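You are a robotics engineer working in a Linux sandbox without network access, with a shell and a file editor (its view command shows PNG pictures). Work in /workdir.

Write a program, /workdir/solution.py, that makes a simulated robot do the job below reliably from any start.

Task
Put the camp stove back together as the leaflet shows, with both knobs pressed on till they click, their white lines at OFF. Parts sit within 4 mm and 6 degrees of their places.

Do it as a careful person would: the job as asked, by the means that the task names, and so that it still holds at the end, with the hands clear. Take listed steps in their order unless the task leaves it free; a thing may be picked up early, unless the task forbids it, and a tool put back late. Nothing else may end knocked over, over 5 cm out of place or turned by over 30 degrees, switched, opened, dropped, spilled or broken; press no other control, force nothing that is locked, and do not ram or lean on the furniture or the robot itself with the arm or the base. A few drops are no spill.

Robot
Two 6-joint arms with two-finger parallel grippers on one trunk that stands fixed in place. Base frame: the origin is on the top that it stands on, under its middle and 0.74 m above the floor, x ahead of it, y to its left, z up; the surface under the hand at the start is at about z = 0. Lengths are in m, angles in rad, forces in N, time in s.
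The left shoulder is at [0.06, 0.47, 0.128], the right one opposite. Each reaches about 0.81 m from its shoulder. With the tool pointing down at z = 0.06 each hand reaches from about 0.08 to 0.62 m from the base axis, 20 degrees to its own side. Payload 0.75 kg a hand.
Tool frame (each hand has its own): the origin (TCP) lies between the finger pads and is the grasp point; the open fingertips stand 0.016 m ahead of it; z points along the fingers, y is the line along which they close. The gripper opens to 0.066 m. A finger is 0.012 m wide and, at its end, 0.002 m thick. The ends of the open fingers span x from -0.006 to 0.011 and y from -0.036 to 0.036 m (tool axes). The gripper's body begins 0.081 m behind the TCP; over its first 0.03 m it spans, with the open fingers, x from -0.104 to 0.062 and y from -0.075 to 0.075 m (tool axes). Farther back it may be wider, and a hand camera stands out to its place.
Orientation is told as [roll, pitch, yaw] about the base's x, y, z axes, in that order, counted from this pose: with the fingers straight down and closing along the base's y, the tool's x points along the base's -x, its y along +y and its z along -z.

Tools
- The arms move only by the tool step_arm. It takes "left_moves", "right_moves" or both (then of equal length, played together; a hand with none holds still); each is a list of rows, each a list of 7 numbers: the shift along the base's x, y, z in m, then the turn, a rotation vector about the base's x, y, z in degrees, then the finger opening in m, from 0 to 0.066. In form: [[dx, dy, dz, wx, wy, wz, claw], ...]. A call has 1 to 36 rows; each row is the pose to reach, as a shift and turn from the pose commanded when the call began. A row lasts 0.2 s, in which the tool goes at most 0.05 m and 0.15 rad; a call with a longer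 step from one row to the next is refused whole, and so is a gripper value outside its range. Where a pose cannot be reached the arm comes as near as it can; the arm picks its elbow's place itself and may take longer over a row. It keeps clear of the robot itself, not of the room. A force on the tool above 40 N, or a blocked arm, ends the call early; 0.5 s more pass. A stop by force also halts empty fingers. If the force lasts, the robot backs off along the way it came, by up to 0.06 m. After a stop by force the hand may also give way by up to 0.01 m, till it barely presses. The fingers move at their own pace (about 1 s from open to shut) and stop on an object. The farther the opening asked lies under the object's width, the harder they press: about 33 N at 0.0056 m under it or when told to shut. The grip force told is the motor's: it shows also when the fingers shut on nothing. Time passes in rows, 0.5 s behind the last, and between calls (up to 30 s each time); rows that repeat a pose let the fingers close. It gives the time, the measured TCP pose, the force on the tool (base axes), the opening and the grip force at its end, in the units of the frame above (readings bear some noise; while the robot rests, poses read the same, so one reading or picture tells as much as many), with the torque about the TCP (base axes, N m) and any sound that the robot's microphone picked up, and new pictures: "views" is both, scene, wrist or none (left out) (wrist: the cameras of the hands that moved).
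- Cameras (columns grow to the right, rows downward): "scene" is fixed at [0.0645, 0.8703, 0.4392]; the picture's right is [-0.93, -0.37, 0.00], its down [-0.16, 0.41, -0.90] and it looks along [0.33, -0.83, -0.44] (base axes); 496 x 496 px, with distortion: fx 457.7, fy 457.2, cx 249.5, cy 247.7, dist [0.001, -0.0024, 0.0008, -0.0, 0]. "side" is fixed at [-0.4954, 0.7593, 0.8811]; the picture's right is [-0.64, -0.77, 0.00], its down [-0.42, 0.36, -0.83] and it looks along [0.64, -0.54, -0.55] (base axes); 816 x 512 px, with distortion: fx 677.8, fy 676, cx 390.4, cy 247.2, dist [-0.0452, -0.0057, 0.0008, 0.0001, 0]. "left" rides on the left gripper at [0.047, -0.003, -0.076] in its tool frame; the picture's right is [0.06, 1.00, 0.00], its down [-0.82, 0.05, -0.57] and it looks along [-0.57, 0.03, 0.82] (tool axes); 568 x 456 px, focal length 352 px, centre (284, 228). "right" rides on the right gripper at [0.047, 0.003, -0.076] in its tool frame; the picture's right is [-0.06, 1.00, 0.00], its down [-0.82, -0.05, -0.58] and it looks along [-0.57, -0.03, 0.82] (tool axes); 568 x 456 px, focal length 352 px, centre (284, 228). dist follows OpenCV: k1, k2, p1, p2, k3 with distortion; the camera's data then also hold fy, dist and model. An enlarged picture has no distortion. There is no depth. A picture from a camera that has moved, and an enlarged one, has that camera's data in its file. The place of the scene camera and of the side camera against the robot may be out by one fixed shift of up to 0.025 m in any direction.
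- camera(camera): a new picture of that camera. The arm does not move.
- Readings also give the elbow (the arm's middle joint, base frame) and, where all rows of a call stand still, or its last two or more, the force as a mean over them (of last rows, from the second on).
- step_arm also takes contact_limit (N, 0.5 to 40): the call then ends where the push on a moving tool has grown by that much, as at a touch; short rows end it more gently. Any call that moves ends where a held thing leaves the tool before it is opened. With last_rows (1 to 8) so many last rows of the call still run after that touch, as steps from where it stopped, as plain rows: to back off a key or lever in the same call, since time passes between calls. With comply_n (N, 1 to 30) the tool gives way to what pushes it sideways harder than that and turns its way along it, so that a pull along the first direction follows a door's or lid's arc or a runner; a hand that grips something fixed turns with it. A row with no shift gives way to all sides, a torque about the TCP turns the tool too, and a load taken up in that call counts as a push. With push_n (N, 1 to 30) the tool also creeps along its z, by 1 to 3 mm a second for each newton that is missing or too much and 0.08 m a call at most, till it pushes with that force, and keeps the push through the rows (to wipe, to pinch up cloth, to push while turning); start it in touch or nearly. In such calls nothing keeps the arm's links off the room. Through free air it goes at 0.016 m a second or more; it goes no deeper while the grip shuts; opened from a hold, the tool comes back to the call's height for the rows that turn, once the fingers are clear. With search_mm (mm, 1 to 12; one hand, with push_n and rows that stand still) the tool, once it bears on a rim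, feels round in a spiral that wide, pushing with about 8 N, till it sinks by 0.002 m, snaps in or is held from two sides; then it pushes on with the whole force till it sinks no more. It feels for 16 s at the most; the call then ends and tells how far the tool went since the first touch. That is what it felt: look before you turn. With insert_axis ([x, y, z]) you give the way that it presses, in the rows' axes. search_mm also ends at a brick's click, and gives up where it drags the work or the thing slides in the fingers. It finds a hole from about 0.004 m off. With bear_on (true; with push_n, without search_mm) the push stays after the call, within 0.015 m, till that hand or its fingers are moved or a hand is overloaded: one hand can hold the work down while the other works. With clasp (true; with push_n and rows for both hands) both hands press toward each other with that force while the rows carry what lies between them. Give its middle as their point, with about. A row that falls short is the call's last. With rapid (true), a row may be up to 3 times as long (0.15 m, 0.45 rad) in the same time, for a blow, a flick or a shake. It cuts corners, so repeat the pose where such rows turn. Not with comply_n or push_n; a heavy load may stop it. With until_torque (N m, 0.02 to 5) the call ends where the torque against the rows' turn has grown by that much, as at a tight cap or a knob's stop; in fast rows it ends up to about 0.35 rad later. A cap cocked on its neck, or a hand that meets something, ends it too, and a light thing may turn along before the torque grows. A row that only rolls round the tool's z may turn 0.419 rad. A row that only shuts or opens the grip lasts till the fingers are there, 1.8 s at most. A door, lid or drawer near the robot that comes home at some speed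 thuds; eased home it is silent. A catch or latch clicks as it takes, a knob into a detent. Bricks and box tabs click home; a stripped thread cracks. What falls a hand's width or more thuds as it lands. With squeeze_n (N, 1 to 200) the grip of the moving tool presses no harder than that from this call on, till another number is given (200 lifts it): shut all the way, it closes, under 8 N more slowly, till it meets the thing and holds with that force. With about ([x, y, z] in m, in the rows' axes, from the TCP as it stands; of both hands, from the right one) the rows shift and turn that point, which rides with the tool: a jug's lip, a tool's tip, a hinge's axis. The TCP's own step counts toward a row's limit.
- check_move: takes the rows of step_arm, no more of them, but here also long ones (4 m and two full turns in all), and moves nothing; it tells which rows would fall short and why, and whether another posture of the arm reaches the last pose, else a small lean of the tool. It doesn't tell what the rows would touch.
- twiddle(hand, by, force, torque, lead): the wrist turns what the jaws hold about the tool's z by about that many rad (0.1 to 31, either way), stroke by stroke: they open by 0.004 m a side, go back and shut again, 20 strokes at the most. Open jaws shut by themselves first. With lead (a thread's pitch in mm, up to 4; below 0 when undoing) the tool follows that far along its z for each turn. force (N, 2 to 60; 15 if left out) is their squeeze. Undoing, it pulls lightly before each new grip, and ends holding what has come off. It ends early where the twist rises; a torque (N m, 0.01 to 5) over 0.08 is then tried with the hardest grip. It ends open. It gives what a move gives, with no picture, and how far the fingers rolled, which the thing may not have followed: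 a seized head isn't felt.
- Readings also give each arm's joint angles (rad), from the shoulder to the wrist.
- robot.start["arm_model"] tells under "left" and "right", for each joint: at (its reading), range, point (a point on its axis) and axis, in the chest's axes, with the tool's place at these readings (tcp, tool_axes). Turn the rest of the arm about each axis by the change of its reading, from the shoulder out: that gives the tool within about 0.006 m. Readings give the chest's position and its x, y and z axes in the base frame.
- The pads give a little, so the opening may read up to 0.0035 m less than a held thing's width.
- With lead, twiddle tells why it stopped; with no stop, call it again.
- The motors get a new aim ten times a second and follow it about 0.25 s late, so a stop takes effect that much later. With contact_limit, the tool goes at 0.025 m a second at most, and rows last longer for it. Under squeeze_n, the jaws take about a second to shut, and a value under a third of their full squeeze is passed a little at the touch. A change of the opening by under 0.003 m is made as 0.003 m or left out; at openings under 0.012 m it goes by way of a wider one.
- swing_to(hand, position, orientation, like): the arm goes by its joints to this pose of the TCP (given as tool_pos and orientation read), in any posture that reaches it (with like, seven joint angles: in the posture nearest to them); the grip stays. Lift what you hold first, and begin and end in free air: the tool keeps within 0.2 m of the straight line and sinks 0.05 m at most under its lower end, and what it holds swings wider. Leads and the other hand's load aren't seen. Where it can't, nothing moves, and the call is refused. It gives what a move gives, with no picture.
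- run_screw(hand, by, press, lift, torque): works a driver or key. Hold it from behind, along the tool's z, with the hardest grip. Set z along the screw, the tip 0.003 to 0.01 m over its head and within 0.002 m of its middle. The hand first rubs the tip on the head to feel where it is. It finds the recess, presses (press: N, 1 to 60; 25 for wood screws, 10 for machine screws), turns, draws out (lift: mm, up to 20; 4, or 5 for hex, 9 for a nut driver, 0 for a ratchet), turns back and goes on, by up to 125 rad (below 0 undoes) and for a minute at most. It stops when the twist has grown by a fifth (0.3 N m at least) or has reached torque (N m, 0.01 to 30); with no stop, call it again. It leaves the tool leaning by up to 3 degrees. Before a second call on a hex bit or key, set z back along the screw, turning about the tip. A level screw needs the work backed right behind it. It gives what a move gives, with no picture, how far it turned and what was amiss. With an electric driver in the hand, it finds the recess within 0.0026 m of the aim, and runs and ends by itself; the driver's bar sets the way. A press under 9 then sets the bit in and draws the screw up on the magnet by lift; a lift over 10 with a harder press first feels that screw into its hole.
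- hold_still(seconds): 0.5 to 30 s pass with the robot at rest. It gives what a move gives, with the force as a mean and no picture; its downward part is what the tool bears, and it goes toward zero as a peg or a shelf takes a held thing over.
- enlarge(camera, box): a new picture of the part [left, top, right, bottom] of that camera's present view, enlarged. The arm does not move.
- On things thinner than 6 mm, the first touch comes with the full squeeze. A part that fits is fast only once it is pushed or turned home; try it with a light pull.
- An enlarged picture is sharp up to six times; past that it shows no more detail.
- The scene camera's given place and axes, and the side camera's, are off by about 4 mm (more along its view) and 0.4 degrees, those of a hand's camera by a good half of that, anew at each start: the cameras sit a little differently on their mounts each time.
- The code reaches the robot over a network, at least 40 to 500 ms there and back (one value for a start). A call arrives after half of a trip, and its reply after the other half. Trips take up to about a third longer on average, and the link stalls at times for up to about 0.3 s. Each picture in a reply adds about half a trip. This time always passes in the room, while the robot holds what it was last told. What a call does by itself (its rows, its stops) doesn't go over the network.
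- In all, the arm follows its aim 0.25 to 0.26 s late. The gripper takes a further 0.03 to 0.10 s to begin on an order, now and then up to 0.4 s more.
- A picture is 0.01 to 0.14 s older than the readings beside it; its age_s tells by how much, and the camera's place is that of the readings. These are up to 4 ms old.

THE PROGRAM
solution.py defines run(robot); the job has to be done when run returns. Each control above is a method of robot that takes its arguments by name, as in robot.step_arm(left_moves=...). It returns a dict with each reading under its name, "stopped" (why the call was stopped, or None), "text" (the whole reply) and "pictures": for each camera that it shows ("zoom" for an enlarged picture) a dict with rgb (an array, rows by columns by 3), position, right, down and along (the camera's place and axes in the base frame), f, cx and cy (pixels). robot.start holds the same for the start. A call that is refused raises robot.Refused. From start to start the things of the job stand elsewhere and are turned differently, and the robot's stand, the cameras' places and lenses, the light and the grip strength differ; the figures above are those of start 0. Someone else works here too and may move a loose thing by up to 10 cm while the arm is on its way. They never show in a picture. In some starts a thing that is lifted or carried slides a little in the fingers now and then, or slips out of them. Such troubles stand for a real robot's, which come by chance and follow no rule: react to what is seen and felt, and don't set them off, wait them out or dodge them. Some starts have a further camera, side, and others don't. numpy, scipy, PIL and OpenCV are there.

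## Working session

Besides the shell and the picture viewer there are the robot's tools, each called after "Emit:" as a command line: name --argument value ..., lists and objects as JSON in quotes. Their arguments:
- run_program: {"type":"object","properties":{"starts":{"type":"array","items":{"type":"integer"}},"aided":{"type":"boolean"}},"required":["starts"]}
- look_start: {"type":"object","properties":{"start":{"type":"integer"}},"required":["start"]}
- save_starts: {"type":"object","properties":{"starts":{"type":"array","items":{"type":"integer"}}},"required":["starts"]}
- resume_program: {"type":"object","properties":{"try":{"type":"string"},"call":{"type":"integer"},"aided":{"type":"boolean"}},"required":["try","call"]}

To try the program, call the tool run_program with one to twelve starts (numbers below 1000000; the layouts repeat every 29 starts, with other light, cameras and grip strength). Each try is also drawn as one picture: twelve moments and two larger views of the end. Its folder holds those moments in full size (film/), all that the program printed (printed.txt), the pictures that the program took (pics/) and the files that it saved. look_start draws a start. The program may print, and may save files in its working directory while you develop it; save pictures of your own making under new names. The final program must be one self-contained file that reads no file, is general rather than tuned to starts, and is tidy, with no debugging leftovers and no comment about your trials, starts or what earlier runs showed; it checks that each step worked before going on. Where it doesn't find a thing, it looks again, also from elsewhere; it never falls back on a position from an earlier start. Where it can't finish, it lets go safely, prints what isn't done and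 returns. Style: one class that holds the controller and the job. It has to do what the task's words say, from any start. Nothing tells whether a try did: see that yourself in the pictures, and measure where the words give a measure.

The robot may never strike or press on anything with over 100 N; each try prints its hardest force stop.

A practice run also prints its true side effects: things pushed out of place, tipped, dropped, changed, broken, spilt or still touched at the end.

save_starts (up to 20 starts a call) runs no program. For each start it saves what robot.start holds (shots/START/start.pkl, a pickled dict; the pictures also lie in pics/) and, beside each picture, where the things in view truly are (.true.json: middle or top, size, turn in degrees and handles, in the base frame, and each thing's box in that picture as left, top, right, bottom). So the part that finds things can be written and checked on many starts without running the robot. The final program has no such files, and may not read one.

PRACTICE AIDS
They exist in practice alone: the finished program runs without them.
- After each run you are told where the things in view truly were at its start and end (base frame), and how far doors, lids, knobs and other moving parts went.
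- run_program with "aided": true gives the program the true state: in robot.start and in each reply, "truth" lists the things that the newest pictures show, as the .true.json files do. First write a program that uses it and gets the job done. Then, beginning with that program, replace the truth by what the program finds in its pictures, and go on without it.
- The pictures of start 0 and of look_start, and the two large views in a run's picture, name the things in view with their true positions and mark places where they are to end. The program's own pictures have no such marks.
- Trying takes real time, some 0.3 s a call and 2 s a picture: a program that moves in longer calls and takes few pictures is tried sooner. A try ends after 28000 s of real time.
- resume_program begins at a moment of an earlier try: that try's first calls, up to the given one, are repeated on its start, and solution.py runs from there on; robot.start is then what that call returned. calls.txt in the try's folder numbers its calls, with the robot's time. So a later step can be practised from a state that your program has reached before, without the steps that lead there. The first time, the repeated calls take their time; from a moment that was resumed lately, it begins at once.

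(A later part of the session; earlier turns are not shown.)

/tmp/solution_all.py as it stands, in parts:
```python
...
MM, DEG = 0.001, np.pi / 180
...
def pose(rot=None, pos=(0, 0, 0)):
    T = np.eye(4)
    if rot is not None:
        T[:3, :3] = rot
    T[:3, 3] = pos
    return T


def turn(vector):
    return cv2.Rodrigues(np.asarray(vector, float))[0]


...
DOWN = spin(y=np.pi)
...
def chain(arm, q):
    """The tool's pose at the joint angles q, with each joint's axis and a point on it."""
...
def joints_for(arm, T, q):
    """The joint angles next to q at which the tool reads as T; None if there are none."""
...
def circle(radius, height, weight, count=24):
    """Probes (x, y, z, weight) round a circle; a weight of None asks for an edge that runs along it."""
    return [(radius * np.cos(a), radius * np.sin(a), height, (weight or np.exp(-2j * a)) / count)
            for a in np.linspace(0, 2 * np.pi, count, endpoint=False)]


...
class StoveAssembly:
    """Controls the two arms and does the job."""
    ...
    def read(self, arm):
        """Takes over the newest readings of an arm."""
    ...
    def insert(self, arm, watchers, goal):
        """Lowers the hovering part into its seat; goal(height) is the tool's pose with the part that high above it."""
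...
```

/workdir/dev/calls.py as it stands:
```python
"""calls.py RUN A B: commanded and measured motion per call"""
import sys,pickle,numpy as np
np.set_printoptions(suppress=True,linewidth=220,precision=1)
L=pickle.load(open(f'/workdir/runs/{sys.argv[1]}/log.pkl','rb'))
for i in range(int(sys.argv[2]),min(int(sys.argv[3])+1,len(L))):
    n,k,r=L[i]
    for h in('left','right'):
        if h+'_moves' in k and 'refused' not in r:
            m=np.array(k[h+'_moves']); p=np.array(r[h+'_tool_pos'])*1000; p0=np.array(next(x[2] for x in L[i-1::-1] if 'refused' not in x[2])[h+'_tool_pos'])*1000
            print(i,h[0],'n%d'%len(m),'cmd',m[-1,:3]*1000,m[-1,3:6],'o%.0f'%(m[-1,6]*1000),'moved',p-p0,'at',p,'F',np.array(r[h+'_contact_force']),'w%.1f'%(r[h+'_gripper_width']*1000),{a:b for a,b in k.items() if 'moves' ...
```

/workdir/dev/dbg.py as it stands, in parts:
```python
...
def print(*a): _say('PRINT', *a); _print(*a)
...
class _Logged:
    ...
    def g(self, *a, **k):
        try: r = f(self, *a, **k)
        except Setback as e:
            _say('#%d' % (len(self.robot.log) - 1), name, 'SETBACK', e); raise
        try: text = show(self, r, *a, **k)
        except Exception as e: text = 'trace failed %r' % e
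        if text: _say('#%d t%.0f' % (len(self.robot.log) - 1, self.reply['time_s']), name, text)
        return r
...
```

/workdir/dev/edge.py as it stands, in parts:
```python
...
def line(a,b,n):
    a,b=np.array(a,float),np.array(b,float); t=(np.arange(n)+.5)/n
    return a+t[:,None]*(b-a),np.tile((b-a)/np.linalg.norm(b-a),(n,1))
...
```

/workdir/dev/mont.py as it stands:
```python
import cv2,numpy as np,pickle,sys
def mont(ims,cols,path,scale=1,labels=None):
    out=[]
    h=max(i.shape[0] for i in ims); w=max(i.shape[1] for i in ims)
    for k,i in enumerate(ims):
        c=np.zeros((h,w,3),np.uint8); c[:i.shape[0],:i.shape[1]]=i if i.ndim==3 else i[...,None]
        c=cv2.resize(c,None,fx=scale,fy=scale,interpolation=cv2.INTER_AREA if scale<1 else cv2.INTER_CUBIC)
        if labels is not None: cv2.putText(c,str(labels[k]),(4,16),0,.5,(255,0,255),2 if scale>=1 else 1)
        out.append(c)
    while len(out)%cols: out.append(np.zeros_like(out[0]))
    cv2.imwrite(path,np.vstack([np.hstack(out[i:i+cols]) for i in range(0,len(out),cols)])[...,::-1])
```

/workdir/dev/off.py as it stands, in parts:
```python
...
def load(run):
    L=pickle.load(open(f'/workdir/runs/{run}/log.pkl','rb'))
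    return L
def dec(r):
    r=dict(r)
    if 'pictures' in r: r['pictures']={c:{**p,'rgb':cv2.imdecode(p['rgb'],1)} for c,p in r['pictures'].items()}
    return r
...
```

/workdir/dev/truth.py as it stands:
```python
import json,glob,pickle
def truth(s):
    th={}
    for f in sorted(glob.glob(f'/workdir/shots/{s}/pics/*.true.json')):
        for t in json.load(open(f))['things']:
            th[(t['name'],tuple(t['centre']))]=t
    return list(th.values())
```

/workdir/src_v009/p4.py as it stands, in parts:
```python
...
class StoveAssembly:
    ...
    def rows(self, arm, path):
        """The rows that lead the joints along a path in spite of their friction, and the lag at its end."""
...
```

```bash
cd /workdir && cat dev/t/sag.py | head -40; cat > dev/t/fric.py <<'E'
exec(open('/workdir/dev/off.py').read())
D={}
for run in sys.argv[1:]:
    L=load(run); S=StoveAssembly(Rec(start=dec(L[0][2])))
    for arm in S.arms:
        S.reply=L[0][2]; S.read(arm); C=chain(arm,arm.q)[0]; qc=arm.q; rows=[]; seg=0
        for i,(n,k,r) in enumerate(L[1:],1):
            if 'refused' in r: continue
            S.reply=r; S.read(arm); m=k.get(arm.name+'_moves')
            if not m: continue
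            path=[]
            for row in m:
                T=pose(turn(np.array(row[3:6])*DEG)@C[:3,:3],C[:3,3]+row[:3]); q=joints_for(arm,T,path[-1] if path else qc)
                path.append(q if q is not None else arm.q)
            C=T; qc=path[-1]
            odd=bool(r['stopped']) or 'push_n' in k or any('out of reach' in a for a in r)
            if r['stopped']: C=chain(arm,arm.q)[0]; qc=arm.q
            if odd: seg+=1
            rows.append(dict(i=i,seg=seg,qc=qc,q=arm.q,path=np.array(path),w=arm.width,o=m[-1][6],F=r[arm.name+'_contact_force'],t=r['time_s'],pts=chain(arm,arm.q)[2],T=chain(arm,arm.q)[0]))
        D[run,arm.name]=rows
pickle.dump(D,open('/tmp/fric.pkl','wb'))
E
python dev/t/fric.py 017_start{0,2,6,7,11,12,20,28}
python - <<'E'
import pickle,numpy as np,cv2
D=pickle.load(open('/tmp/fric.pkl','rb'))
import sys; sys.path.insert(0,'/workdir/dev')
from mont import mont
ims=[];lab=[]
for key in [('017_start0','left'),('017_start0','right'),('017_start20','left'),('017_start6','right')]:
    R=[r for r in D[key] if r['seg']==0]
    q=np.array([r['q'] for r in R]); e=np.array([r['qc']-r['q'] for r in R])*1000; dq=np.vstack([q[:1]*0,np.diff(q,axis=0)])*1000
    reach=np.array([np.linalg.norm(r['T'][:2,3]-r['pts'][0,:2]) for r in R])
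    for j in range(6):
        im=np.full((240,290,3),255,np.uint8); cv2.line(im,(0,120),(290,120),(200,200,200))
        sc=(10,2,3,6,6,6)[j]
        for x,y,d,r in zip(reach,e[:,j],dq[:,j],R):
            c=(255,0,0) if d>1 else (0,0,255) if d<-1 else (0,160,0)
            cv2.circle(im,(int((x-.15)*560),int(120-y*sc)),2,c,-1 if r['o']>0 else 1)
        ims.append(im); lab.append(f'{key[0][9:]}{key[1][0]} j{j} +-{120/sc:.0f}')
mont(ims,6,'/tmp/a.png',1,lab)
E
```

```text
exec(open('/workdir/dev/off.py').read())
D=[]
def hook(S,i,f,paths,fine=False,touching=False,views='none',**o):
    pre=[(arm.q.copy(),arm.lag.copy(),S.commands(arm,path,fine)[1],path[-1],arm.held and arm.held.part.name) for arm,path in paths]
    f()
    for (arm,_),p in zip(paths,pre):
        r=lambda q:(lambda T,_,pts:(norm(T[:2,3]-pts[1,:2]),norm(T[:2,3]-pts[2,:2]),norm(pts[2,:2]-pts[1,:2])*np.sign(q[1]),T[2,3]))(*chain(arm,q))
        D.append(dict(i=i,side=arm.side,fine=fine,q0=p[0],lag0=p[1],lag=p[2]-p[3],goal=p[3],q=arm.q.copy(),held=p[4],r0=r(p[0]),r=r(p[3]),rq=r(arm.q)))
replay(sys.argv[1],{'drive':hook})
pickle.dump(D,open('/tmp/sag_%s.pkl'%sys.argv[1],'wb'))
```

View /tmp/a.png

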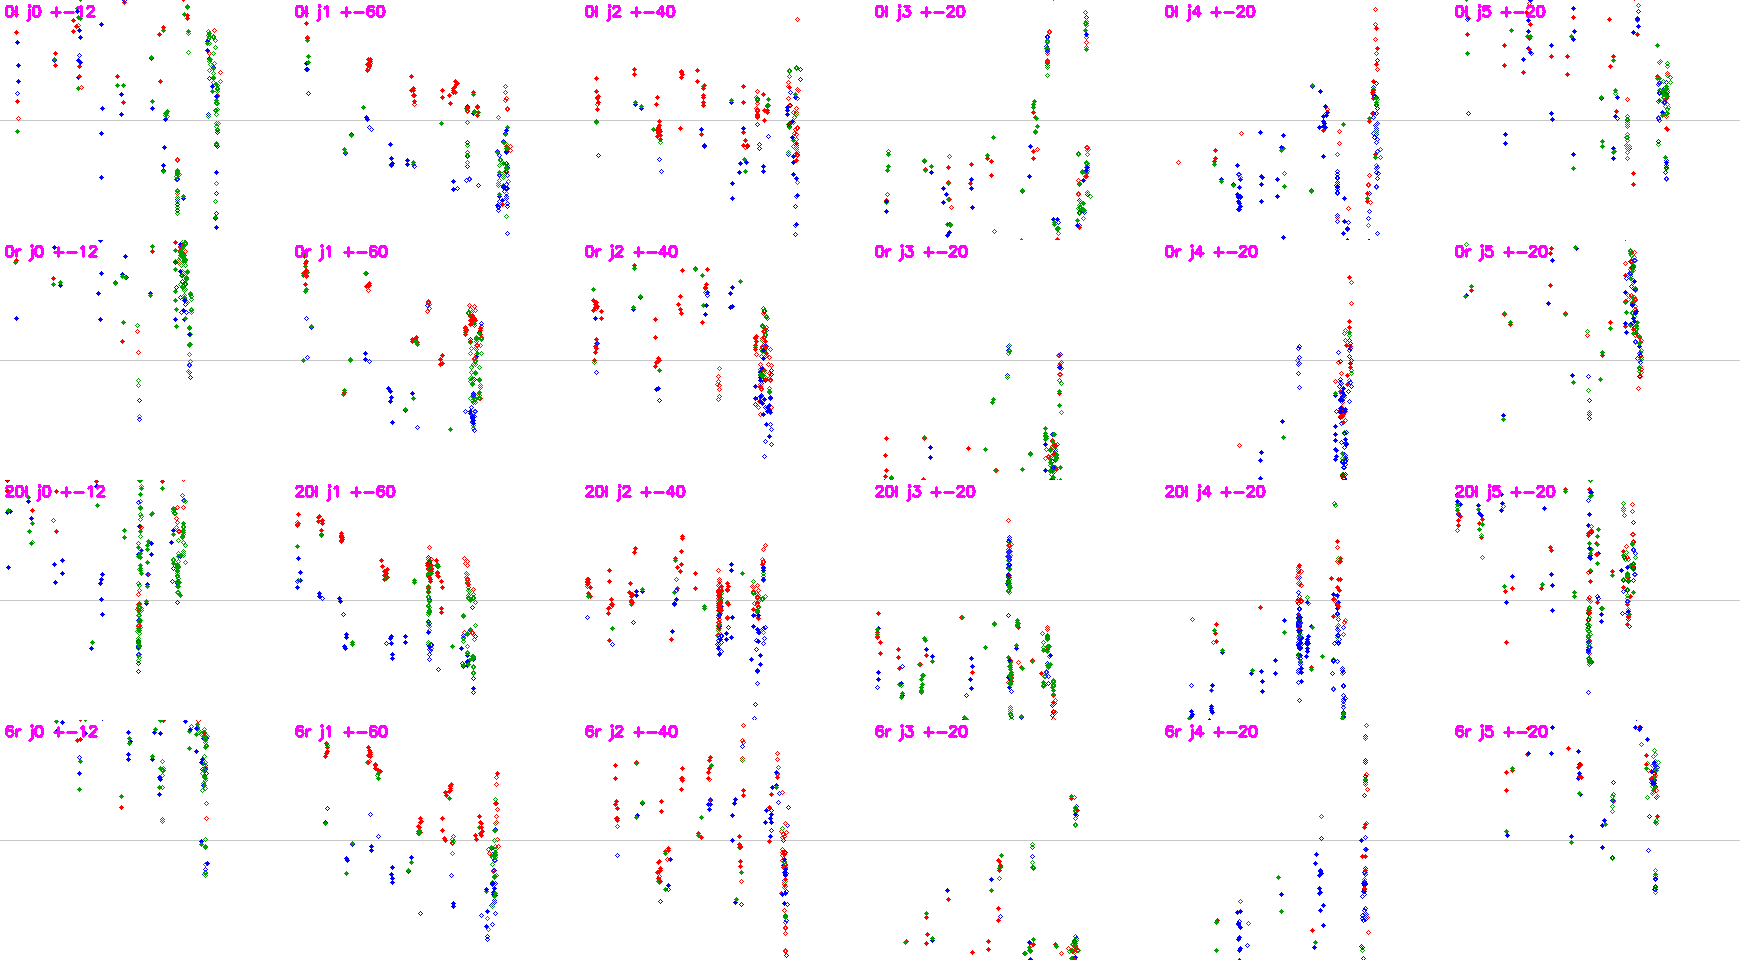

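```bash
cd /workdir && cat > dev/t/fric.py <<'E'
exec(open('/workdir/dev/off.py').read())
D={}
for run in sys.argv[1:]:
    L=load(run); S=StoveAssembly(Rec(start=dec(L[0][2])))
    for arm in S.arms:
        S.reply=L[0][2]; S.read(arm); C=chain(arm,arm.q)[0]; C=pose(DOWN[:3,:3],C[:3,3]); qc=arm.q; rows=[]; seg=0
        for i,(n,k,r) in enumerate(L[1:],1):
            if 'refused' in r: continue
            S.reply=r; S.read(arm); m=k.get(arm.name+'_moves')
            if not m: continue
            path=[]
            for row in m:
                T=pose(turn(np.array(row[3:6])*DEG)@C[:3,:3],C[:3,3]+row[:3]); q=joints_for(arm,T,path[-1] if path else qc)
                path.append(q if q is not None else arm.q)
            C=T; qc=path[-1]
            odd=bool(r['stopped']) or 'push_n' in k or any('out of reach' in a for a in r)
            if r['stopped']: C=chain(arm,arm.q)[0]; qc=arm.q
            if odd: seg+=1
            T,axes,pts=chain(arm,arm.q); J=np.c_[np.cross(axes,T[:3,3]-pts),axes].T
            W=np.r_[r[arm.name+'_contact_force'],r[arm.name+'_moment']]
            rows.append(dict(i=i,seg=seg,qc=qc,q=arm.q,path=np.array(path),w=arm.width,o=m[-1][6],W=W,tau=J.T@W,J=J,t=r['time_s'],pts=pts,T=T,axes=axes))
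        D[run,arm.name]=rows
pickle.dump(D,open('/tmp/fric.pkl','wb'))
E
python dev/t/fric.py 017_start{0,2,6,7,11,12,20,28}
cat > /tmp/f2.py <<'E'
import pickle,numpy as np,cv2
np.set_printoptions(suppress=True,linewidth=220,precision=2)
D=pickle.load(open('/tmp/fric.pkl','rb'))
import sys; sys.path.insert(0,'/workdir/dev')
from mont import mont
ims=[];lab=[]
for n,key in enumerate(D):
    R=[r for r in D[key] if r['seg']==0]
    q=np.array([r['q'] for r in R]); e=np.array([r['qc']-r['q'] for r in R])*1000; tau=np.array([r['tau'] for r in R]); dq=np.vstack([q[:1]*0,np.diff(q,axis=0)])*1000
    # unknowns: offset xyz (mm), compliance per joint, gravity-like terms
    A=[];b=[]
    for r,ee in zip(R,e):
        Ji=np.linalg.inv(r['J']); g=r['J'][2]
        for j in range(6):
            row=np.zeros(3+6+6+6); row[:3]=-Ji[j,:3]; row[3+j]=-r['tau'][j]; row[9+j]=g[j]; row[15+j]=1; A.append(row); b.append(ee[j])
    A=np.array(A);b=np.array(b); x=np.linalg.solve(A.T@A+1e-3*np.diag([0]*9+[1]*12),A.T@b); res=(b-A@x).reshape(-1,6)
    print(key[0][9:],key[1][0],len(R),'off',x[:3],'c',x[3:9],'g',x[9:15].round(0),'k',x[15:].round(0),'res',res.std(0))
    if n in (0,1,12,5):
      for j in range(6):
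        im=np.full((240,290,3),255,np.uint8); cv2.line(im,(0,120),(290,120),(200,200,200))
        sc=(10,2,3,6,6,6)[j]; reach=np.array([np.linalg.norm(r['T'][:2,3]-r['pts'][0,:2]) for r in R])
        for xx,y,d,r in zip(reach,-tau[:,j]*x[3+j],dq[:,j],R):
            c=(255,0,0) if d>1 else (0,0,255) if d<-1 else (0,160,0)
            cv2.circle(im,(int((xx-.15)*560),int(120-y*sc)),2,c,-1 if r['o']>0 else 1)
        ims.append(im); lab.append(f'{key[0][9:]}{key[1][0]} j{j} +-{120/sc:.0f}')
mont(ims,6,'/tmp/a.png',1,lab)
E
python /tmp/f2.py
```

```text
0 l 192 off [-2.01  0.52  8.23] c [ 4.97  0.52  3.03 -1.12 -1.7  42.19] g [ 0. 92. 19. -5. 83.  1.] k [ 3. 16. -2. -2.  8.  5.] res [ 4.37 15.79  7.83  5.83  5.97  5.8 ]
0 r 201 off [-2.17 -2.62 10.76] c [ 6.47  4.06  2.87 -4.31 -1.34 52.55] g [  0.  52.  12. -73. -30.   0.] k [ 3. -1.  4. -7.  2.  7.] res [ 4.33 16.25  7.93  4.39  7.54  6.81]
2 l 1064 off [-1.35  1.82 11.14] c [ 3.69  3.99  3.06  2.87 -1.39  1.02] g [   0.   25.   92. -299.  108.    0.] k [  0. -11.   7.  -8.  21.  -3.] res [ 2.77 12.94  5.99  4.29  6.88  4.45]
2 r 242 off [-1.13 -1.09 10.25] c [ 5.01  3.14  2.83  4.89 -1.15 24.44] g [ 0. 62.  2. 11. 46.  3.] k [ 4.  7. -8. -7.  2.  6.] res [ 2.93 14.25  6.17  3.43  6.56  5.1 ]
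6 l 188 off [-0.17  0.78  8.1 ] c [ 4.02  4.23  3.41  3.57 -1.94 46.39] g [  0.  42.  55. 148.  27.  -0.] k [ 1. -0.  2. -3.  9.  1.] res [ 3.87 15.47  7.11  3.17  5.72  4.69]
6 r 174 off [-2.28 -3.7   8.8 ] c [ 2.72  3.88  2.11  1.83  0.09 33.7 ] g [  0. 101. -70. 229.  62.   0.] k [  1.  20. -16.  -8.  -4.   5.] res [ 3.77 16.57  8.92  3.87 10.19  5.78]
7 l 202 off [-1.43  0.74  7.47] c [ 5.61  4.59  3.04 -2.29 -1.3  25.02] g [  0.  65.  -9. -52.  96.   0.] k [ 4.  6. -5. -7.  1.  6.] res [ 3.23 14.92  6.2   3.43  7.14  5.3 ]
7 r 177 off [-0.87 -1.85 10.17] c [ 4.52  6.06  2.67  0.95  0.44 73.02] g [  0.  48.   7. -61.  88.   1.] k [ 3.  2. -4. -8.  3.  9.] res [ 3.69 12.25  7.56  4.45  8.52  6.3 ]
11 l 136 off [-1.49  2.24  6.85] c [ 5.46  5.26  3.97  1.14 -2.   31.7 ] g [  0.  28.  14. 211.  32.  -1.] k [-0. -5. -5. -5. 10.  2.] res [ 4.29 12.78  5.35  2.5   5.06  5.67]
11 r 176 off [-2.56 -2.72 11.28] c [ 1.36  4.05  3.39  4.7  -1.68 44.11] g [  0.  65.  47. 133.  39.  -1.] k [ 3.  1.  5. -5.  7.  8.] res [ 4.93 15.92  8.42  5.66  6.2   5.78]
12 l 171 off [-0.54  0.66  8.16] c [ 3.89  3.74  3.76  1.61 -1.96 13.65] g [  0.  22.  21. 201.  76.  -1.] k [  1. -10.  -7.  -5.  11.   4.] res [ 4.18 14.48  5.04  2.85  4.7   4.53]
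12 r 175 off [-1.13 -3.05 11.22] c [ 4.31  4.16  3.02  6.16 -1.69  2.66] g [  0.  76.   8. -58.  29.  -0.] k [ 2. 14. -6. -9.  5.  6.] res [ 3.6  15.6   5.74  3.89  7.28  6.03]
20 l 259 off [-2.46  1.35  7.02] c [  4.63   5.48   3.03   3.19  -1.28 -17.84] g [   0.   51.   17. -683.   38.    1.] k [ 3.  2.  0. -0.  8.  6.] res [ 3.99 13.96  5.66  5.22  5.65  5.93]
20 r 180 off [-1.83 -2.83 12.91] c [ 3.51  1.62  3.8   1.46 -2.53 27.58] g [  0.  72.  16. 234.  70.   1.] k [  2.  11.  -4. -10.   4.   5.] res [ 3.19 16.14  6.5   4.01  7.76  5.22]
28 l 184 off [-4.33  0.02  2.17] c [ 7.82  5.31  3.03 -6.06 -1.71 74.06] g [   0.   35.   61. -298.    1.   -3.] k [ 7. -5. 24.  1. -9.  8.] res [ 6.13 14.36  6.09  5.31  6.23  9.41]
28 r 137 off [-1.43 -3.67 11.43] c [ 3.84  4.31  3.23  5.96 -0.96 47.54] g [  0.  53. -30.  77.  49.  -0.] k [  1.   3. -15.  -7.   5.   3.] res [ 3.18 13.93  5.89  2.75  6.35  5.6 ]
```

View /tmp/a.png

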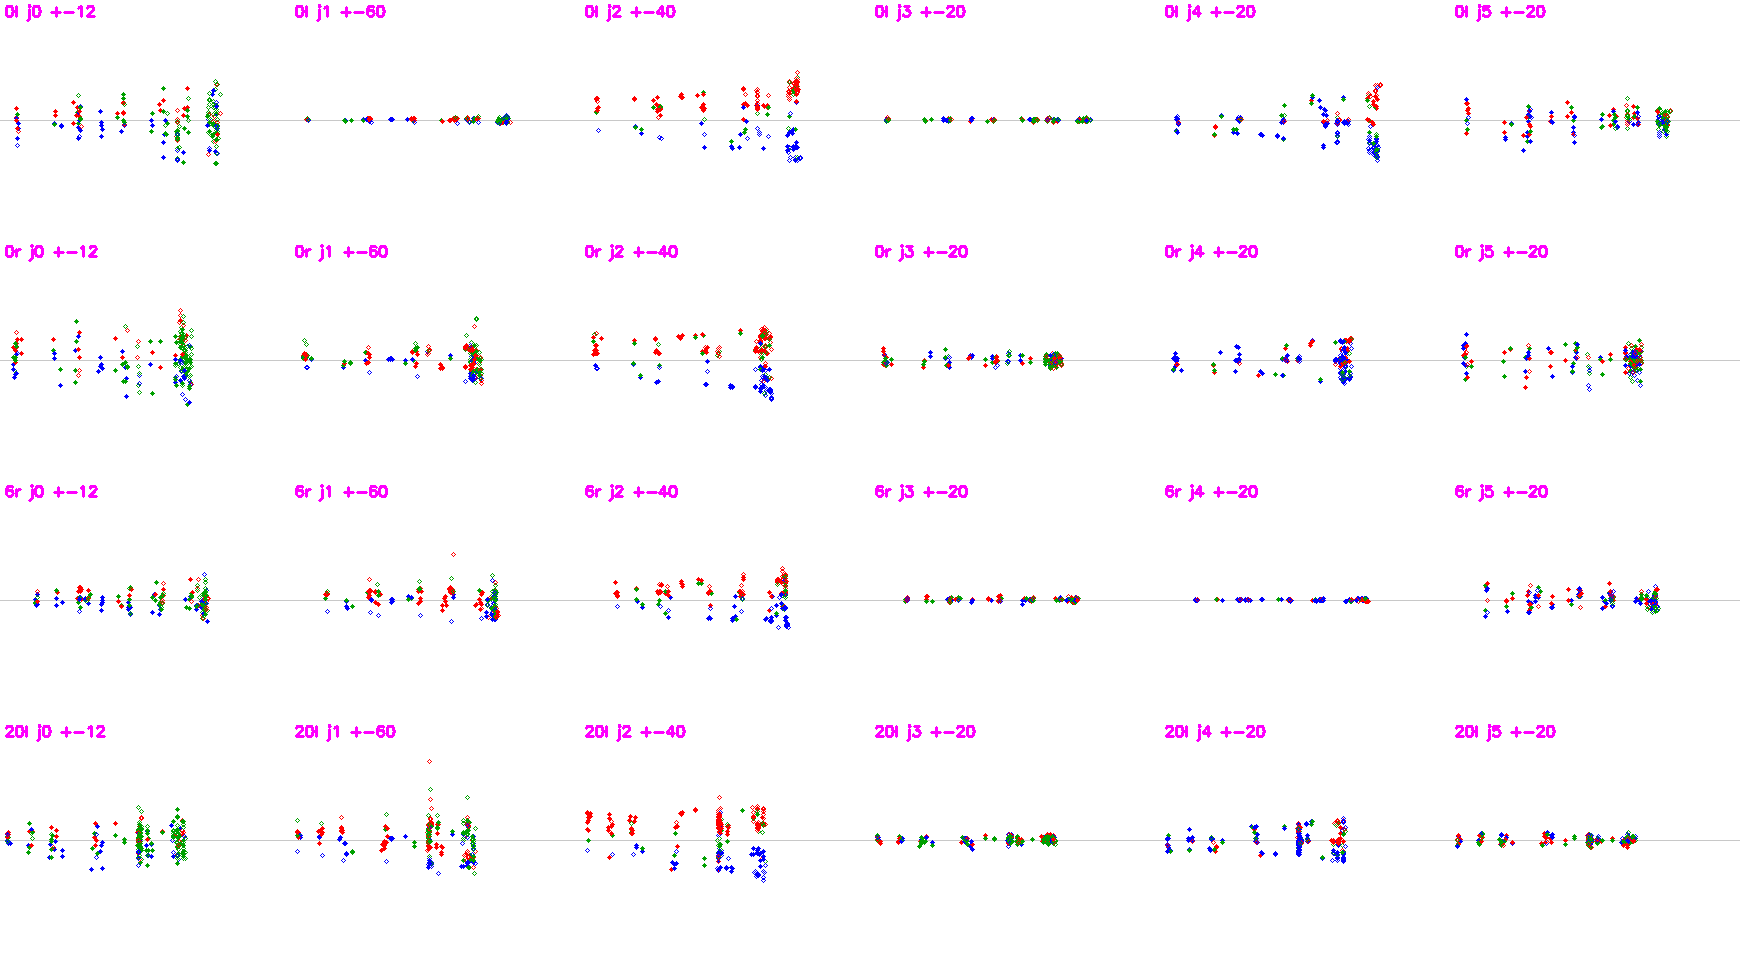

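```bash
cd /workdir && cat > /tmp/f3.py <<'E'
import pickle,numpy as np,cv2,sys
np.set_printoptions(suppress=True,linewidth=220,precision=0)
D=pickle.load(open('/tmp/fric.pkl','rb'))
R=D[sys.argv[1],sys.argv[2]]; off=np.array([-1.5,1 if sys.argv[2]=='left' else -2.5,9,0,0,0])/1000
f=lambda v:' '.join('%5.0f'%x for x in v)
for a,b in zip(R,R[1:]):
    if int(sys.argv[3])<=b['i']<=int(sys.argv[4]):
        e=b['qc']-b['q']+np.linalg.solve(b['J'],off)
        print(b['i'],'n%2d'%len(b['path']),'dc',f((b['qc']-a['qc'])*1000),' | dq',f((b['q']-a['q'])*1000),' | e',f(e*1000),'o%.0f'%(b['o']*1000))
E
python /tmp/f3.py 017_start0 right 208 243; python /tmp/f3.py 017_start0 right 284 320
```

```text
220 n 7 dc  -398   247   169   -60  -426 -1055  | dq  -394   213   168   -58  -408 -1056  | e    -5    -4    14   -14   -19     5 o66
221 n 1 dc     0     0     0     0     0     0  | dq     0     1     0    -2    -0     0  | e    -5    -5    14   -12   -19     4 o66
222 n 3 dc   -39    86    14    69   -86   -84  | dq   -39    83    17    60   -87   -77  | e    -5    -5    14    -4   -18    -0 o66
223 n 1 dc     0     0     0     0     0     0  | dq    -0     1     1     0    -2    -0  | e    -5    -6    12    -4   -16    -0 o66
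224 n 1 dc    -6    20   -13    12    10   -43  | dq    -8    19    -4    15     6   -48  | e    -3    -6     4    -7   -12     5 o66
225 n 1 dc     1    13    -7    -0    -6     1  | dq    -2    15   -10     2    -0    -3  | e    -0    -8     7    -9   -19     9 o66
226 n 1 dc     2     8     3    -0   -10     2  | dq    -0     8    -2     1   -11     1  | e     2    -8    12   -10   -18    10 o66
227 n 1 dc     2    -1    11    -0   -10     2  | dq    -1     0     3     1    -7    -3  | e     5    -9    19   -12   -21    15 o66
228 n 1 dc     2     2    13    -0   -15     2  | dq     0     0    19     1   -19     2  | e     7    -8    14   -13   -17    16 o66
229 n 1 dc     0     0     0     0     0     0  | dq     1    -0     1    -2     2     1  | e     6    -8    12   -11   -19    15 o0
230 n 3 dc     6   -89   -59   -12   108    10  | dq     7   -45   -58    -9   104    13  | e     5   -48     8   -14   -15    12 o0
231 n15 dc   839   279  -701   -32   476  1159  | dq   839   255  -711   -35   469  1162  | e    11   -18    17   -11   -12    14 o0
232 n 1 dc     0     0     0     0     0     0  | dq     1     1    -0     0    -0     1  | e    10   -19    17   -11   -11    13 o0
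233 n 2 dc   -14   -42   104    44   -99   -20  | dq    -6   -10   109    37  -104    -8  | e     2   -52    15    -3    -8     1 o0
234 n 1 dc     0     0     0     0     0     0  | dq    -1    -0     0     4    -0    -3  | e     2   -52    15    -8    -7     4 o0
235 n 1 dc    -5    10    -9     0    -1    -5  | dq    -5    -0    -1    -0     2    -5  | e     2   -41     7    -7   -10     4 o0
236 n 1 dc    -0    11    -9     0    -2    -0  | dq    -0    -0    -3    -1    -2    -0  | e     3   -30     1    -6   -10     5 o0
237 n 1 dc     1     7     1    -0    -8     1  | dq    -1    -1     2     1   -10    -1  | e     4   -23     1    -7    -8     7 o0
238 n 1 dc     1     0    11    -0   -11     1  | dq     0    -0    -0     0   -12     1  | e     6   -23    12    -7    -7     7 o0
239 n 3 dc     0   -18   -80    -0    83     1  | dq     0    -0   -66     4    75     2  | e     5   -39    -5   -11     2     6 o0
240 n 1 dc     0     0     0     0     0     0  | dq     0    -0    -1    -0     1     0  | e     5   -39    -4   -11     0     6 o0
241 n 1 dc     8   -14    63   -15   -45    10  | dq     5     0    40   -13   -31     5  | e     8   -54    20   -14   -14    11 o0
242 n 1 dc    -0     1     8    -0    -9    -0  | dq     0    -1    10    -2   -11     0  | e     7   -53    19   -12   -12    10 o0
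243 n 1 dc     0     1     8    -0    -9     0  | dq     1    -3    17    -0   -12     0  | e     7   -49    11   -12    -9    10 o0
290 n 6 dc  -172   528  -449    -2   -42   260  | dq  -180   494  -421    -1   -47   249  | e     2    -3   -13   -10     3    14 o66
291 n 1 dc     0     0     0     0     0     0  | dq     1     3    -4    -4    -0     6  | e     1    -6    -9    -6     3     8 o66
292 n 3 dc    20    28   105     3  -121     9  | dq    17    26    89    -0  -111    14  | e     4    -8    12    -3    -8     2 o28
293 n 1 dc     0     0     0     0     0     0  | dq     1    -0     3     1    -4    -2  | e     3    -8     9    -4    -4     4 o28
294 n 1 dc    -4     9    -0     0    -8    -4  | dq    -0     8     0     0    -7     1  | e    -1    -7     9    -5    -6    -2 o28
295 n 1 dc    -4     5     5     0   -11    -4  | dq    -1     5     2     0    -7    -3  | e    -5    -7    13    -5    -9    -3 o28
296 n 1 dc    -3     3    10     0   -13    -3  | dq    -4     2    11     0   -13    -5  | e    -4    -7    13    -5   -10    -2 o28
297 n 1 dc     1     5     7    -0   -12     1  | dq    -0     6     8     0   -14    -1  | e    -3    -7    12    -5    -9     0 o28
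298 n 1 dc     1     4     7    -0   -11     1  | dq    -0     3     9     0   -13    -1  | e    -2    -7    10    -5    -7     2 o28
299 n 1 dc     0     0     0     0     0     0  | dq    -1     1     2     2    -5    -4  | e    -1    -8     8    -7    -2     6 o0
300 n 3 dc     3   -72   -72    -1    94     5  | dq     1   -30   -56     0    89     2  | e     2   -47   -11    -8     4     9 o0
301 n10 dc   530   114  -420    -7   341   472  | dq   531    83  -439    -8   345   483  | e     4    -9    -1    -6     2     1 o0
302 n 1 dc     0     0     0     0     0     0  | dq     0     1    -1     0     0     0  | e     3   -10    -0    -6     1     0 o0
303 n 3 dc    -8   -25   186    13  -159   -20  | dq    -1     1   185     3  -156   -17  | e    -4   -42    10     3    -6    -3 o0
304 n 1 dc     0     0     0     0     0     0  | dq    -0    -1     2     0    -2     2  | e    -4   -41     8     3    -4    -5 o0
305 n 1 dc     2    13   -14     0     1     2  | dq    -1     0    -1     2    -1    -1  | e    -1   -28    -5     2    -2    -2 o0
306 n 1 dc     2    12   -11     0    -0     2  | dq     1     1    -5    -2    -3     1  | e    -0   -17   -11     3     1    -1 o0
307 n 1 dc     2     3     7    -0   -10     2  | dq    -0    -1     1     1   -10    -1  | e     2   -14    -6     2     1     1 o0
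308 n 1 dc     2    -7    23    -0   -16     2  | dq     1     0     9     1   -12     0  | e     3   -21     8     1    -3     3 o0
309 n 6 dc    -0    11  -206     0   189    -1  | dq     1    -2  -184     3   174     4  | e     2    -2   -24    -1    16    -1 o0
310 n 1 dc     0     0     0     0     0     0  | dq     0     2    -5     0     3     0  | e     2    -4   -19    -1    13    -2 o0
311 n 3 dc   -11   -31   185    11  -153    -1  | dq    -4     3   162     7  -142    -3  | e    -5   -43    13     2    -2     1 o0
312 n 1 dc    -2    -1     6    -0    -5    -2  | dq    -3    -1    14     2   -10     0  | e    -3   -44     5     0     2    -1 o0
313 n 1 dc     0     0     0     0     0     0  | dq    -0    -1     2     0    -1    -0  | e    -3   -43     4     0     3    -1 o0
314 n 1 dc     0     6     2     0    -8     0  | dq     0    -1     3    -1    -9     2  | e    -3   -37     3     1     4    -3 o0
315 n 1 dc     1    -1    11     0   -10     1  | dq    -1    -0    11     1    -9    -1  | e    -1   -38     4     0     3    -1 o0
316 n 3 dc    -0     3    27     0   -31    -0  | dq     1    -0    31    -1   -32    -1  | e    -2   -35     1     1     4    -0 o0
317 n 1 dc     0     0     0     0     0     0  | dq    -1    -0     1     2    -1    -1  | e    -1   -35     0    -1     5     1 o0
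318 n 1 dc     0     0     0     0     0     0  | dq    -0    -0     0     2    -0    -1  | e    -1   -35     0    -3     5     2 o21
319 n 3 dc    -2    -8  -114    -0   117     1  | dq    -3    -1  -101    -1   109     0  | e    -0   -39   -17    -3    16     3 o21
320 n 2 dc     0    26  -157     0   143     3  | dq    -0    -2  -169     3   152     2  | e     0    -6   -15    -5    11     5 o66
```

```bash
cd /workdir && sed -n '/DONE left knob/,$p' runs/017_start28/trace.txt | cut -c1-180 | head -62; python dev/calls.py 017_start28 369 380 | cut -c1-250; python dev/calls.py 017_start6 349 356 | cut -c1-250;  python dev/calls.py 017_start6 375 380 | cut -c1-250
```

```text
#343 t407 install DONE left knob
#344 t410 plan right knob w11 lean -0 pick 33 place 180
#346 t412 search right knob [ 470.7 -483.4    5.4] tilt 18 head -174
#346 refit SETBACK it is not where it was
#346 pick SETBACK it is not where it was
#350 t417 plan right knob w36 lean 10 pick 67 place -120
#352 t420 refit m0.67 [ 470.8 -483.6    5.8] tilt 18 head -174
#352 t420 plan right knob w36 lean 10 pick 67 place -120
#354 t423 refit m0.64 [ 470.8 -483.5    5.8] tilt 18 head -174
#362 t430 approach short -0.0 aside 0.3
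#366 t440 measure_held True m0.67 w35.5 rot[-11.4  -5.8 119.3] pos[ -1.7  -0.2 -21.2] off rot[-1.1  2.3  0.7] pos[ 1.2 -3.3 43.3]
#369 t442 approach short -0.6 aside 0.9
#370 t443 measure_held True m0.66 w35.5 rot[-12.5  -6.1 118.9] pos[ -0.4  -0.3 -22.7] off rot[-0.6  0.9 -0.3] pos[-1.3 -1.4 18.2]
#371 t444 approach short 0.4 aside 0.8
#374 t450 insert FAILED
   #375 step_arm stopped in row 2 (right hand): the force on the tool passed its limit at 46 N (the readings are from after the stop); the commanded pose is now the measured one {'
#375 place SETBACK stopped in row 2 (right hand): the force on the tool passed its limit at 46 N (the readings are from after the stop); the commanded pose is now the measured one
   #376 step_arm stopped in row 9 (right hand): the arm was blocked (hand on something outside); the commanded pose is now the measured one {'stopped in row 9 (right hand)': 'the a
#376 put_back SETBACK stopped in row 9 (right hand): the arm was blocked (hand on something outside); the commanded pose is now the measured one
#385 t466 approach short -0.1 aside 1.0
#389 t470 plan right knob w36 lean 10 pick 67 place -120
#391 t473 search right knob [ 473.2 -467.3    8.7] tilt 1 head -155
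#391 refit SETBACK it is not where it was
#391 pick SETBACK it is not where it was
#395 t477 plan right knob w11 lean -0 pick 25 place 180
#397 t480 refit m0.80 [ 473.1 -466.8    8.2] tilt 1 head -157
#397 t480 plan right knob w11 lean -0 pick 23 place 180
#399 t482 refit m0.73 [ 473.2 -466.9    8.4] tilt 0 head -157
#405 t487 approach short -1.4 aside 0.8
#409 t497 measure_held True m0.65 w10.9 rot[  1.2  -0.3 179.7] pos[ -3.    0.  -30.5] off rot[-1.1  1.5 -0.1] pos[-1.9 -2.5 37.3]
#413 t501 approach short 0.7 aside 0.5
#414 t502 measure_held True m0.66 w10.9 rot[  0.4  -0.8 179.2] pos[ -3.2   0.1 -29.7] off rot[-0.3  0.6 -0.7] pos[-0.2 -0.5 22.3]
#417 t504 approach short -1.1 aside 1.2
   #419 step_arm None {'heard': 'snap'}
#423 placed rot[-0.3  2.4 -0.1] pos[-1.2 -0.3 -1.8] 0.71
#423 t512 install DONE right knob
#426 t520 refit m0.80 [558.9 378.6   5.1] tilt 0 head 86
#426 t520 plan left wind shield w3 lean -0 pick -94 place 0
#429 t526 refit m0.69 [558.8 378.5   5. ] tilt 0 head 86
#438 t533 approach short 7.3 aside 0.9
#438 pick SETBACK the fingers were blocked
#444 t541 refit m0.80 [559.  379.    5.3] tilt 0 head 86
#444 t541 plan left wind shield w3 lean -0 pick -94 place 0
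#447 t547 refit m0.68 [559.  379.    5.3] tilt 0 head 86
#456 t554 approach short 3.3 aside 0.4
#460 t562 measure_held True m0.84 w2.4 rot[ 0.  -0.3  0. ] pos[ -2.5   0.  -92.8] off rot[ 3.6  0.3 -0. ] pos[ 3.3  3.  65.7]
#464 t566 approach short 0.0 aside 0.7
#465 t566 measure_held True m0.89 w2.4 rot[ 0.  -0.3  0. ] pos[ -2.4   0.  -93.1] off rot[-0.4  0.2 -0.2] pos[ 0.   0.8 43.6]
#467 t568 approach short 0.5 aside 0.5
#469 t570 measure_held True m0.90 w2.4 rot[ 0.  -0.3  0. ] pos[ -2.1   0.  -93.5] off rot[-0.8 -0.1 -0.2] pos[ 0.2  0.4 26.8]
#477 t577 approach short -0.1 aside 0.8
#479 t579 measure_held True m0.85 w2.4 rot[ 0.  -0.3  0. ] pos[ -2.4   0.  -93.6] off rot[ 0.1  0.  -0. ] pos[ 0.2  0.2 -2.5]
#483 placed rot[ 0.  0. -0.] pos[ 0.3  0.  -2.6] 0.85
#484 t586 install DONE left wind shield
#487 t590 refit m0.66 [ 548.9 -350.1    7.5] tilt 1 head 90
#487 t590 plan right wind shield w3 lean -0 pick 90 place 0
#490 t595 refit m0.62 [ 549.1 -349.8    7.1] tilt 0 head 90
#499 t602 approach short 1.7 aside 0.6
#503 t610 measure_held True m0.90 w2.4 rot[0.  0.1 0. ] pos[ -3.8   0.  -92.4] off rot[-3.2  0.7  0. ] pos[-0.2 -3.6 64.8]
#507 t614 approach short 0.8 aside 1.0
#508 t614 measure_held True m0.90 w2.4 rot[0.  0.1 0. ] pos[ -3.7   0.  -92.5] off rot[ 0.4 -0.4 -0.2] pos[-0.2  1.1 44.5]
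#512 t618 approach short -1.7 aside 0.6
369 r n1 cmd [ 0.5 -0.2 -3.2] [0. 0. 0.] o0 moved [-0.1 -0.6 -3.8] at [228.4 -94.9 101.9] F [0.7 0.2 4.3] w35.5  
370 r n1 cmd [-0.  0.  0.] [0. 0. 0.] o0 moved [ 0.  -0.1 -0.5] at [228.4 -95.  101.4] F [-0.4  0.   3.2] w35.5 {'views': 'wrist'} 
371 r n1 cmd [ 1.3  1.4 -3.1] [0. 0. 0.] o0 moved [ 0.5  1.3 -2.8] at [228.9 -93.7  98.6] F [-0.2  0.5  3.7] w35.5  
372 r n3 cmd [ -0.2  -0.1 -11.5] [0. 0. 0.] o0 moved [ 0.7  1.7 -7.8] at [229.6 -92.   90.8] F [-0.1  2.7 12.3] w35.5  
373 r n8 cmd [0.1 0.2 1.8] [ 0.2 -0.1 -0. ] o0 moved [ 1.1  0.8 -5.9] at [230.7 -91.2  84.9] F [-1.3 -3.8 23.9] w34.8 {'push_n': 20, 'insert_axis': [0, 0, -1]} 
374 r n8 cmd [1.9 4.9 1. ] [ 1.4 -0.6  0.1] o0 moved [ 3.1  5.3 -8.8] at [233.8 -85.9  76.1] F [ -5.1 -13.6  34.9] w33.8 {'push_n': 30, 'insert_axis': [0, 0, -1]} 
375 r n5 cmd [ 2.1  5.7 52.7] [ 3.9 -1.5  0. ] o0 moved [-0.1 -0.1  0. ] at [233.7 -86.   76.1] F [-0.4 -2.3 -7. ] w33.7  
376 r n28 cmd [ 232.7 -402.7  -14.9] [  -0.3   30.2 -171.7] o0 moved [ 26.4 -10.1  30.4] at [260.1 -96.1 106.5] F [2.8 4.1 1.7] w33.7  
377 r n26 cmd [ 206.3 -392.6  -45.5] [  -5.2   25.3 -143.2] o0 moved [ 206.6 -391.9  -37.2] at [ 466.7 -488.    69.3] F [1.6 0.3 3.4] w33.7  
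378 r n1 cmd [  2.3  -0.5 -13.1] [ 1.  -1.5 -0.1] o0 moved [  1.5   1.7 -13.3] at [ 468.2 -486.3   56. ] F [2.1 0.3 4.3] w33.7  
379 r n1 cmd [ 1.  -2.1 -4.4] [0. 0. 0.] o0 moved [ 0.8 -2.7 -4.4] at [ 469.  -489.    51.6] F [1.1 0.7 2.4] w33.7  
380 r n1 cmd [ 0.2  0.6 -4.5] [ 0. -0.  0.] o0 moved [-0.4 -0.1 -5.1] at [ 468.6 -489.1   46.5] F [ 1.7 -0.3  3.7] w33.7  
349 r n1 cmd [-0. -0.  0.] [-0. -0.  0.] o0 moved [-0.1  0.1 -0.8] at [277.  -87.3 111.7] F [-1.  -1.   2.3] w10.9 {'views': 'wrist'} 
350 r n1 cmd [-0.2  1.1 -3.6] [-0. -0.  0.] o0 moved [ 0.4  1.  -2.4] at [277.4 -86.3 109.3] F [-1.  -1.1  3.2] w10.9  
351 r n1 cmd [-0.6  0.2 -1.2] [-0. -0.  0.] o0 moved [-0.7  1.2 -0.4] at [276.7 -85.1 108.9] F [ 1.6 -0.1  3.2] w10.9  
352 r n3 cmd [ -0.2  -0.3 -11.8] [-0.  0.  0.] o0 moved [ 0.1  0.  -9.2] at [276.8 -85.1  99.7] F [ 1.3  1.1 14.3] w10.9  
353 r n8 cmd [0.2 0.3 2.1] [ 0. -0.  0.] o0 moved [ 0.  -0.1 -0.4] at [276.8 -85.2  99.3] F [-0.7 -2.4 23.6] w11.1 {'push_n': 20, 'insert_axis': [0, 0, -1]} 
354 r n8 cmd [1.  1.8 3.9] [ 0.9 -0.5 -0. ] o0 moved [-0.1 -0.2 -0.1] at [276.7 -85.4  99.2] F [-4.4 -9.8 32. ] w11.1 {'push_n': 30, 'insert_axis': [0, 0, -1]} 
355 r n4 cmd [ 0.7  1.1 51.1] [ 2.6 -1.5 -0.1] o0 moved [-0.4  1.4 11.7] at [276.3 -84.  110.9] F [ 0.2  0.6 -5. ] w10.9  
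356 r n1 cmd [-0.  0.  0.] [ 0. -0.  0.] o0 moved [-0.3  0.1  0.6] at [276.  -83.9 111.5] F [ 0.6  0.7 -5.5] w10.9 {'views': 'wrist'} 
375 r n1 cmd [ 0.  0. -0.] [-0.  0. -0.] o0 moved [ 0.   0.  -0.2] at [275.8 -87.  111.5] F [1.  0.6 3.3] w10.9 {'views': 'wrist'} 
376 r n1 cmd [ 0.2  0.4 -4.4] [-0. -0. -0.] o0 moved [ 0.2  0.2 -3.2] at [276.  -86.8 108.3] F [0.5 1.  4.3] w10.9  
377 r n1 cmd [-0.1  0.2 -1.2] [-0. -0. -0.] o0 moved [ 0.   0.3 -1.4] at [276.  -86.5 106.9] F [0.5 0.9 3.8] w10.9  
378 r n3 cmd [ -0.1  -0.2 -10.8] [-0. -0. -0.] o0 moved [ -0.2  -0.6 -10.1] at [275.8 -87.1  96.8] F [0.2 0.6 3.4] w10.9  
379 r n8 cmd [0. 0. 0.] [ 0. -0.  0.] o0 moved [-0.1  0.3 -7.4] at [275.7 -86.8  89.4] F [-3.  -3.4 21.3] w11.1 {'push_n': 20, 'insert_axis': [0, 0, -1]} snap
380 r n1 cmd [ 0.8  1.4 -3.5] [ 0.8 -0.4 -0. ] o26 moved [-0.1  6.7  1. ] at [275.6 -80.1  90.4] F [-0.9  3.  22.9] w25.7  
```

```bash
cd /workdir && python dev/fits.py 017_start28 351 354 362 366 370 391
```

```text
[array([326.96,  17.87,  11.35]), array([328.  ,  13.03,   4.76])]
```

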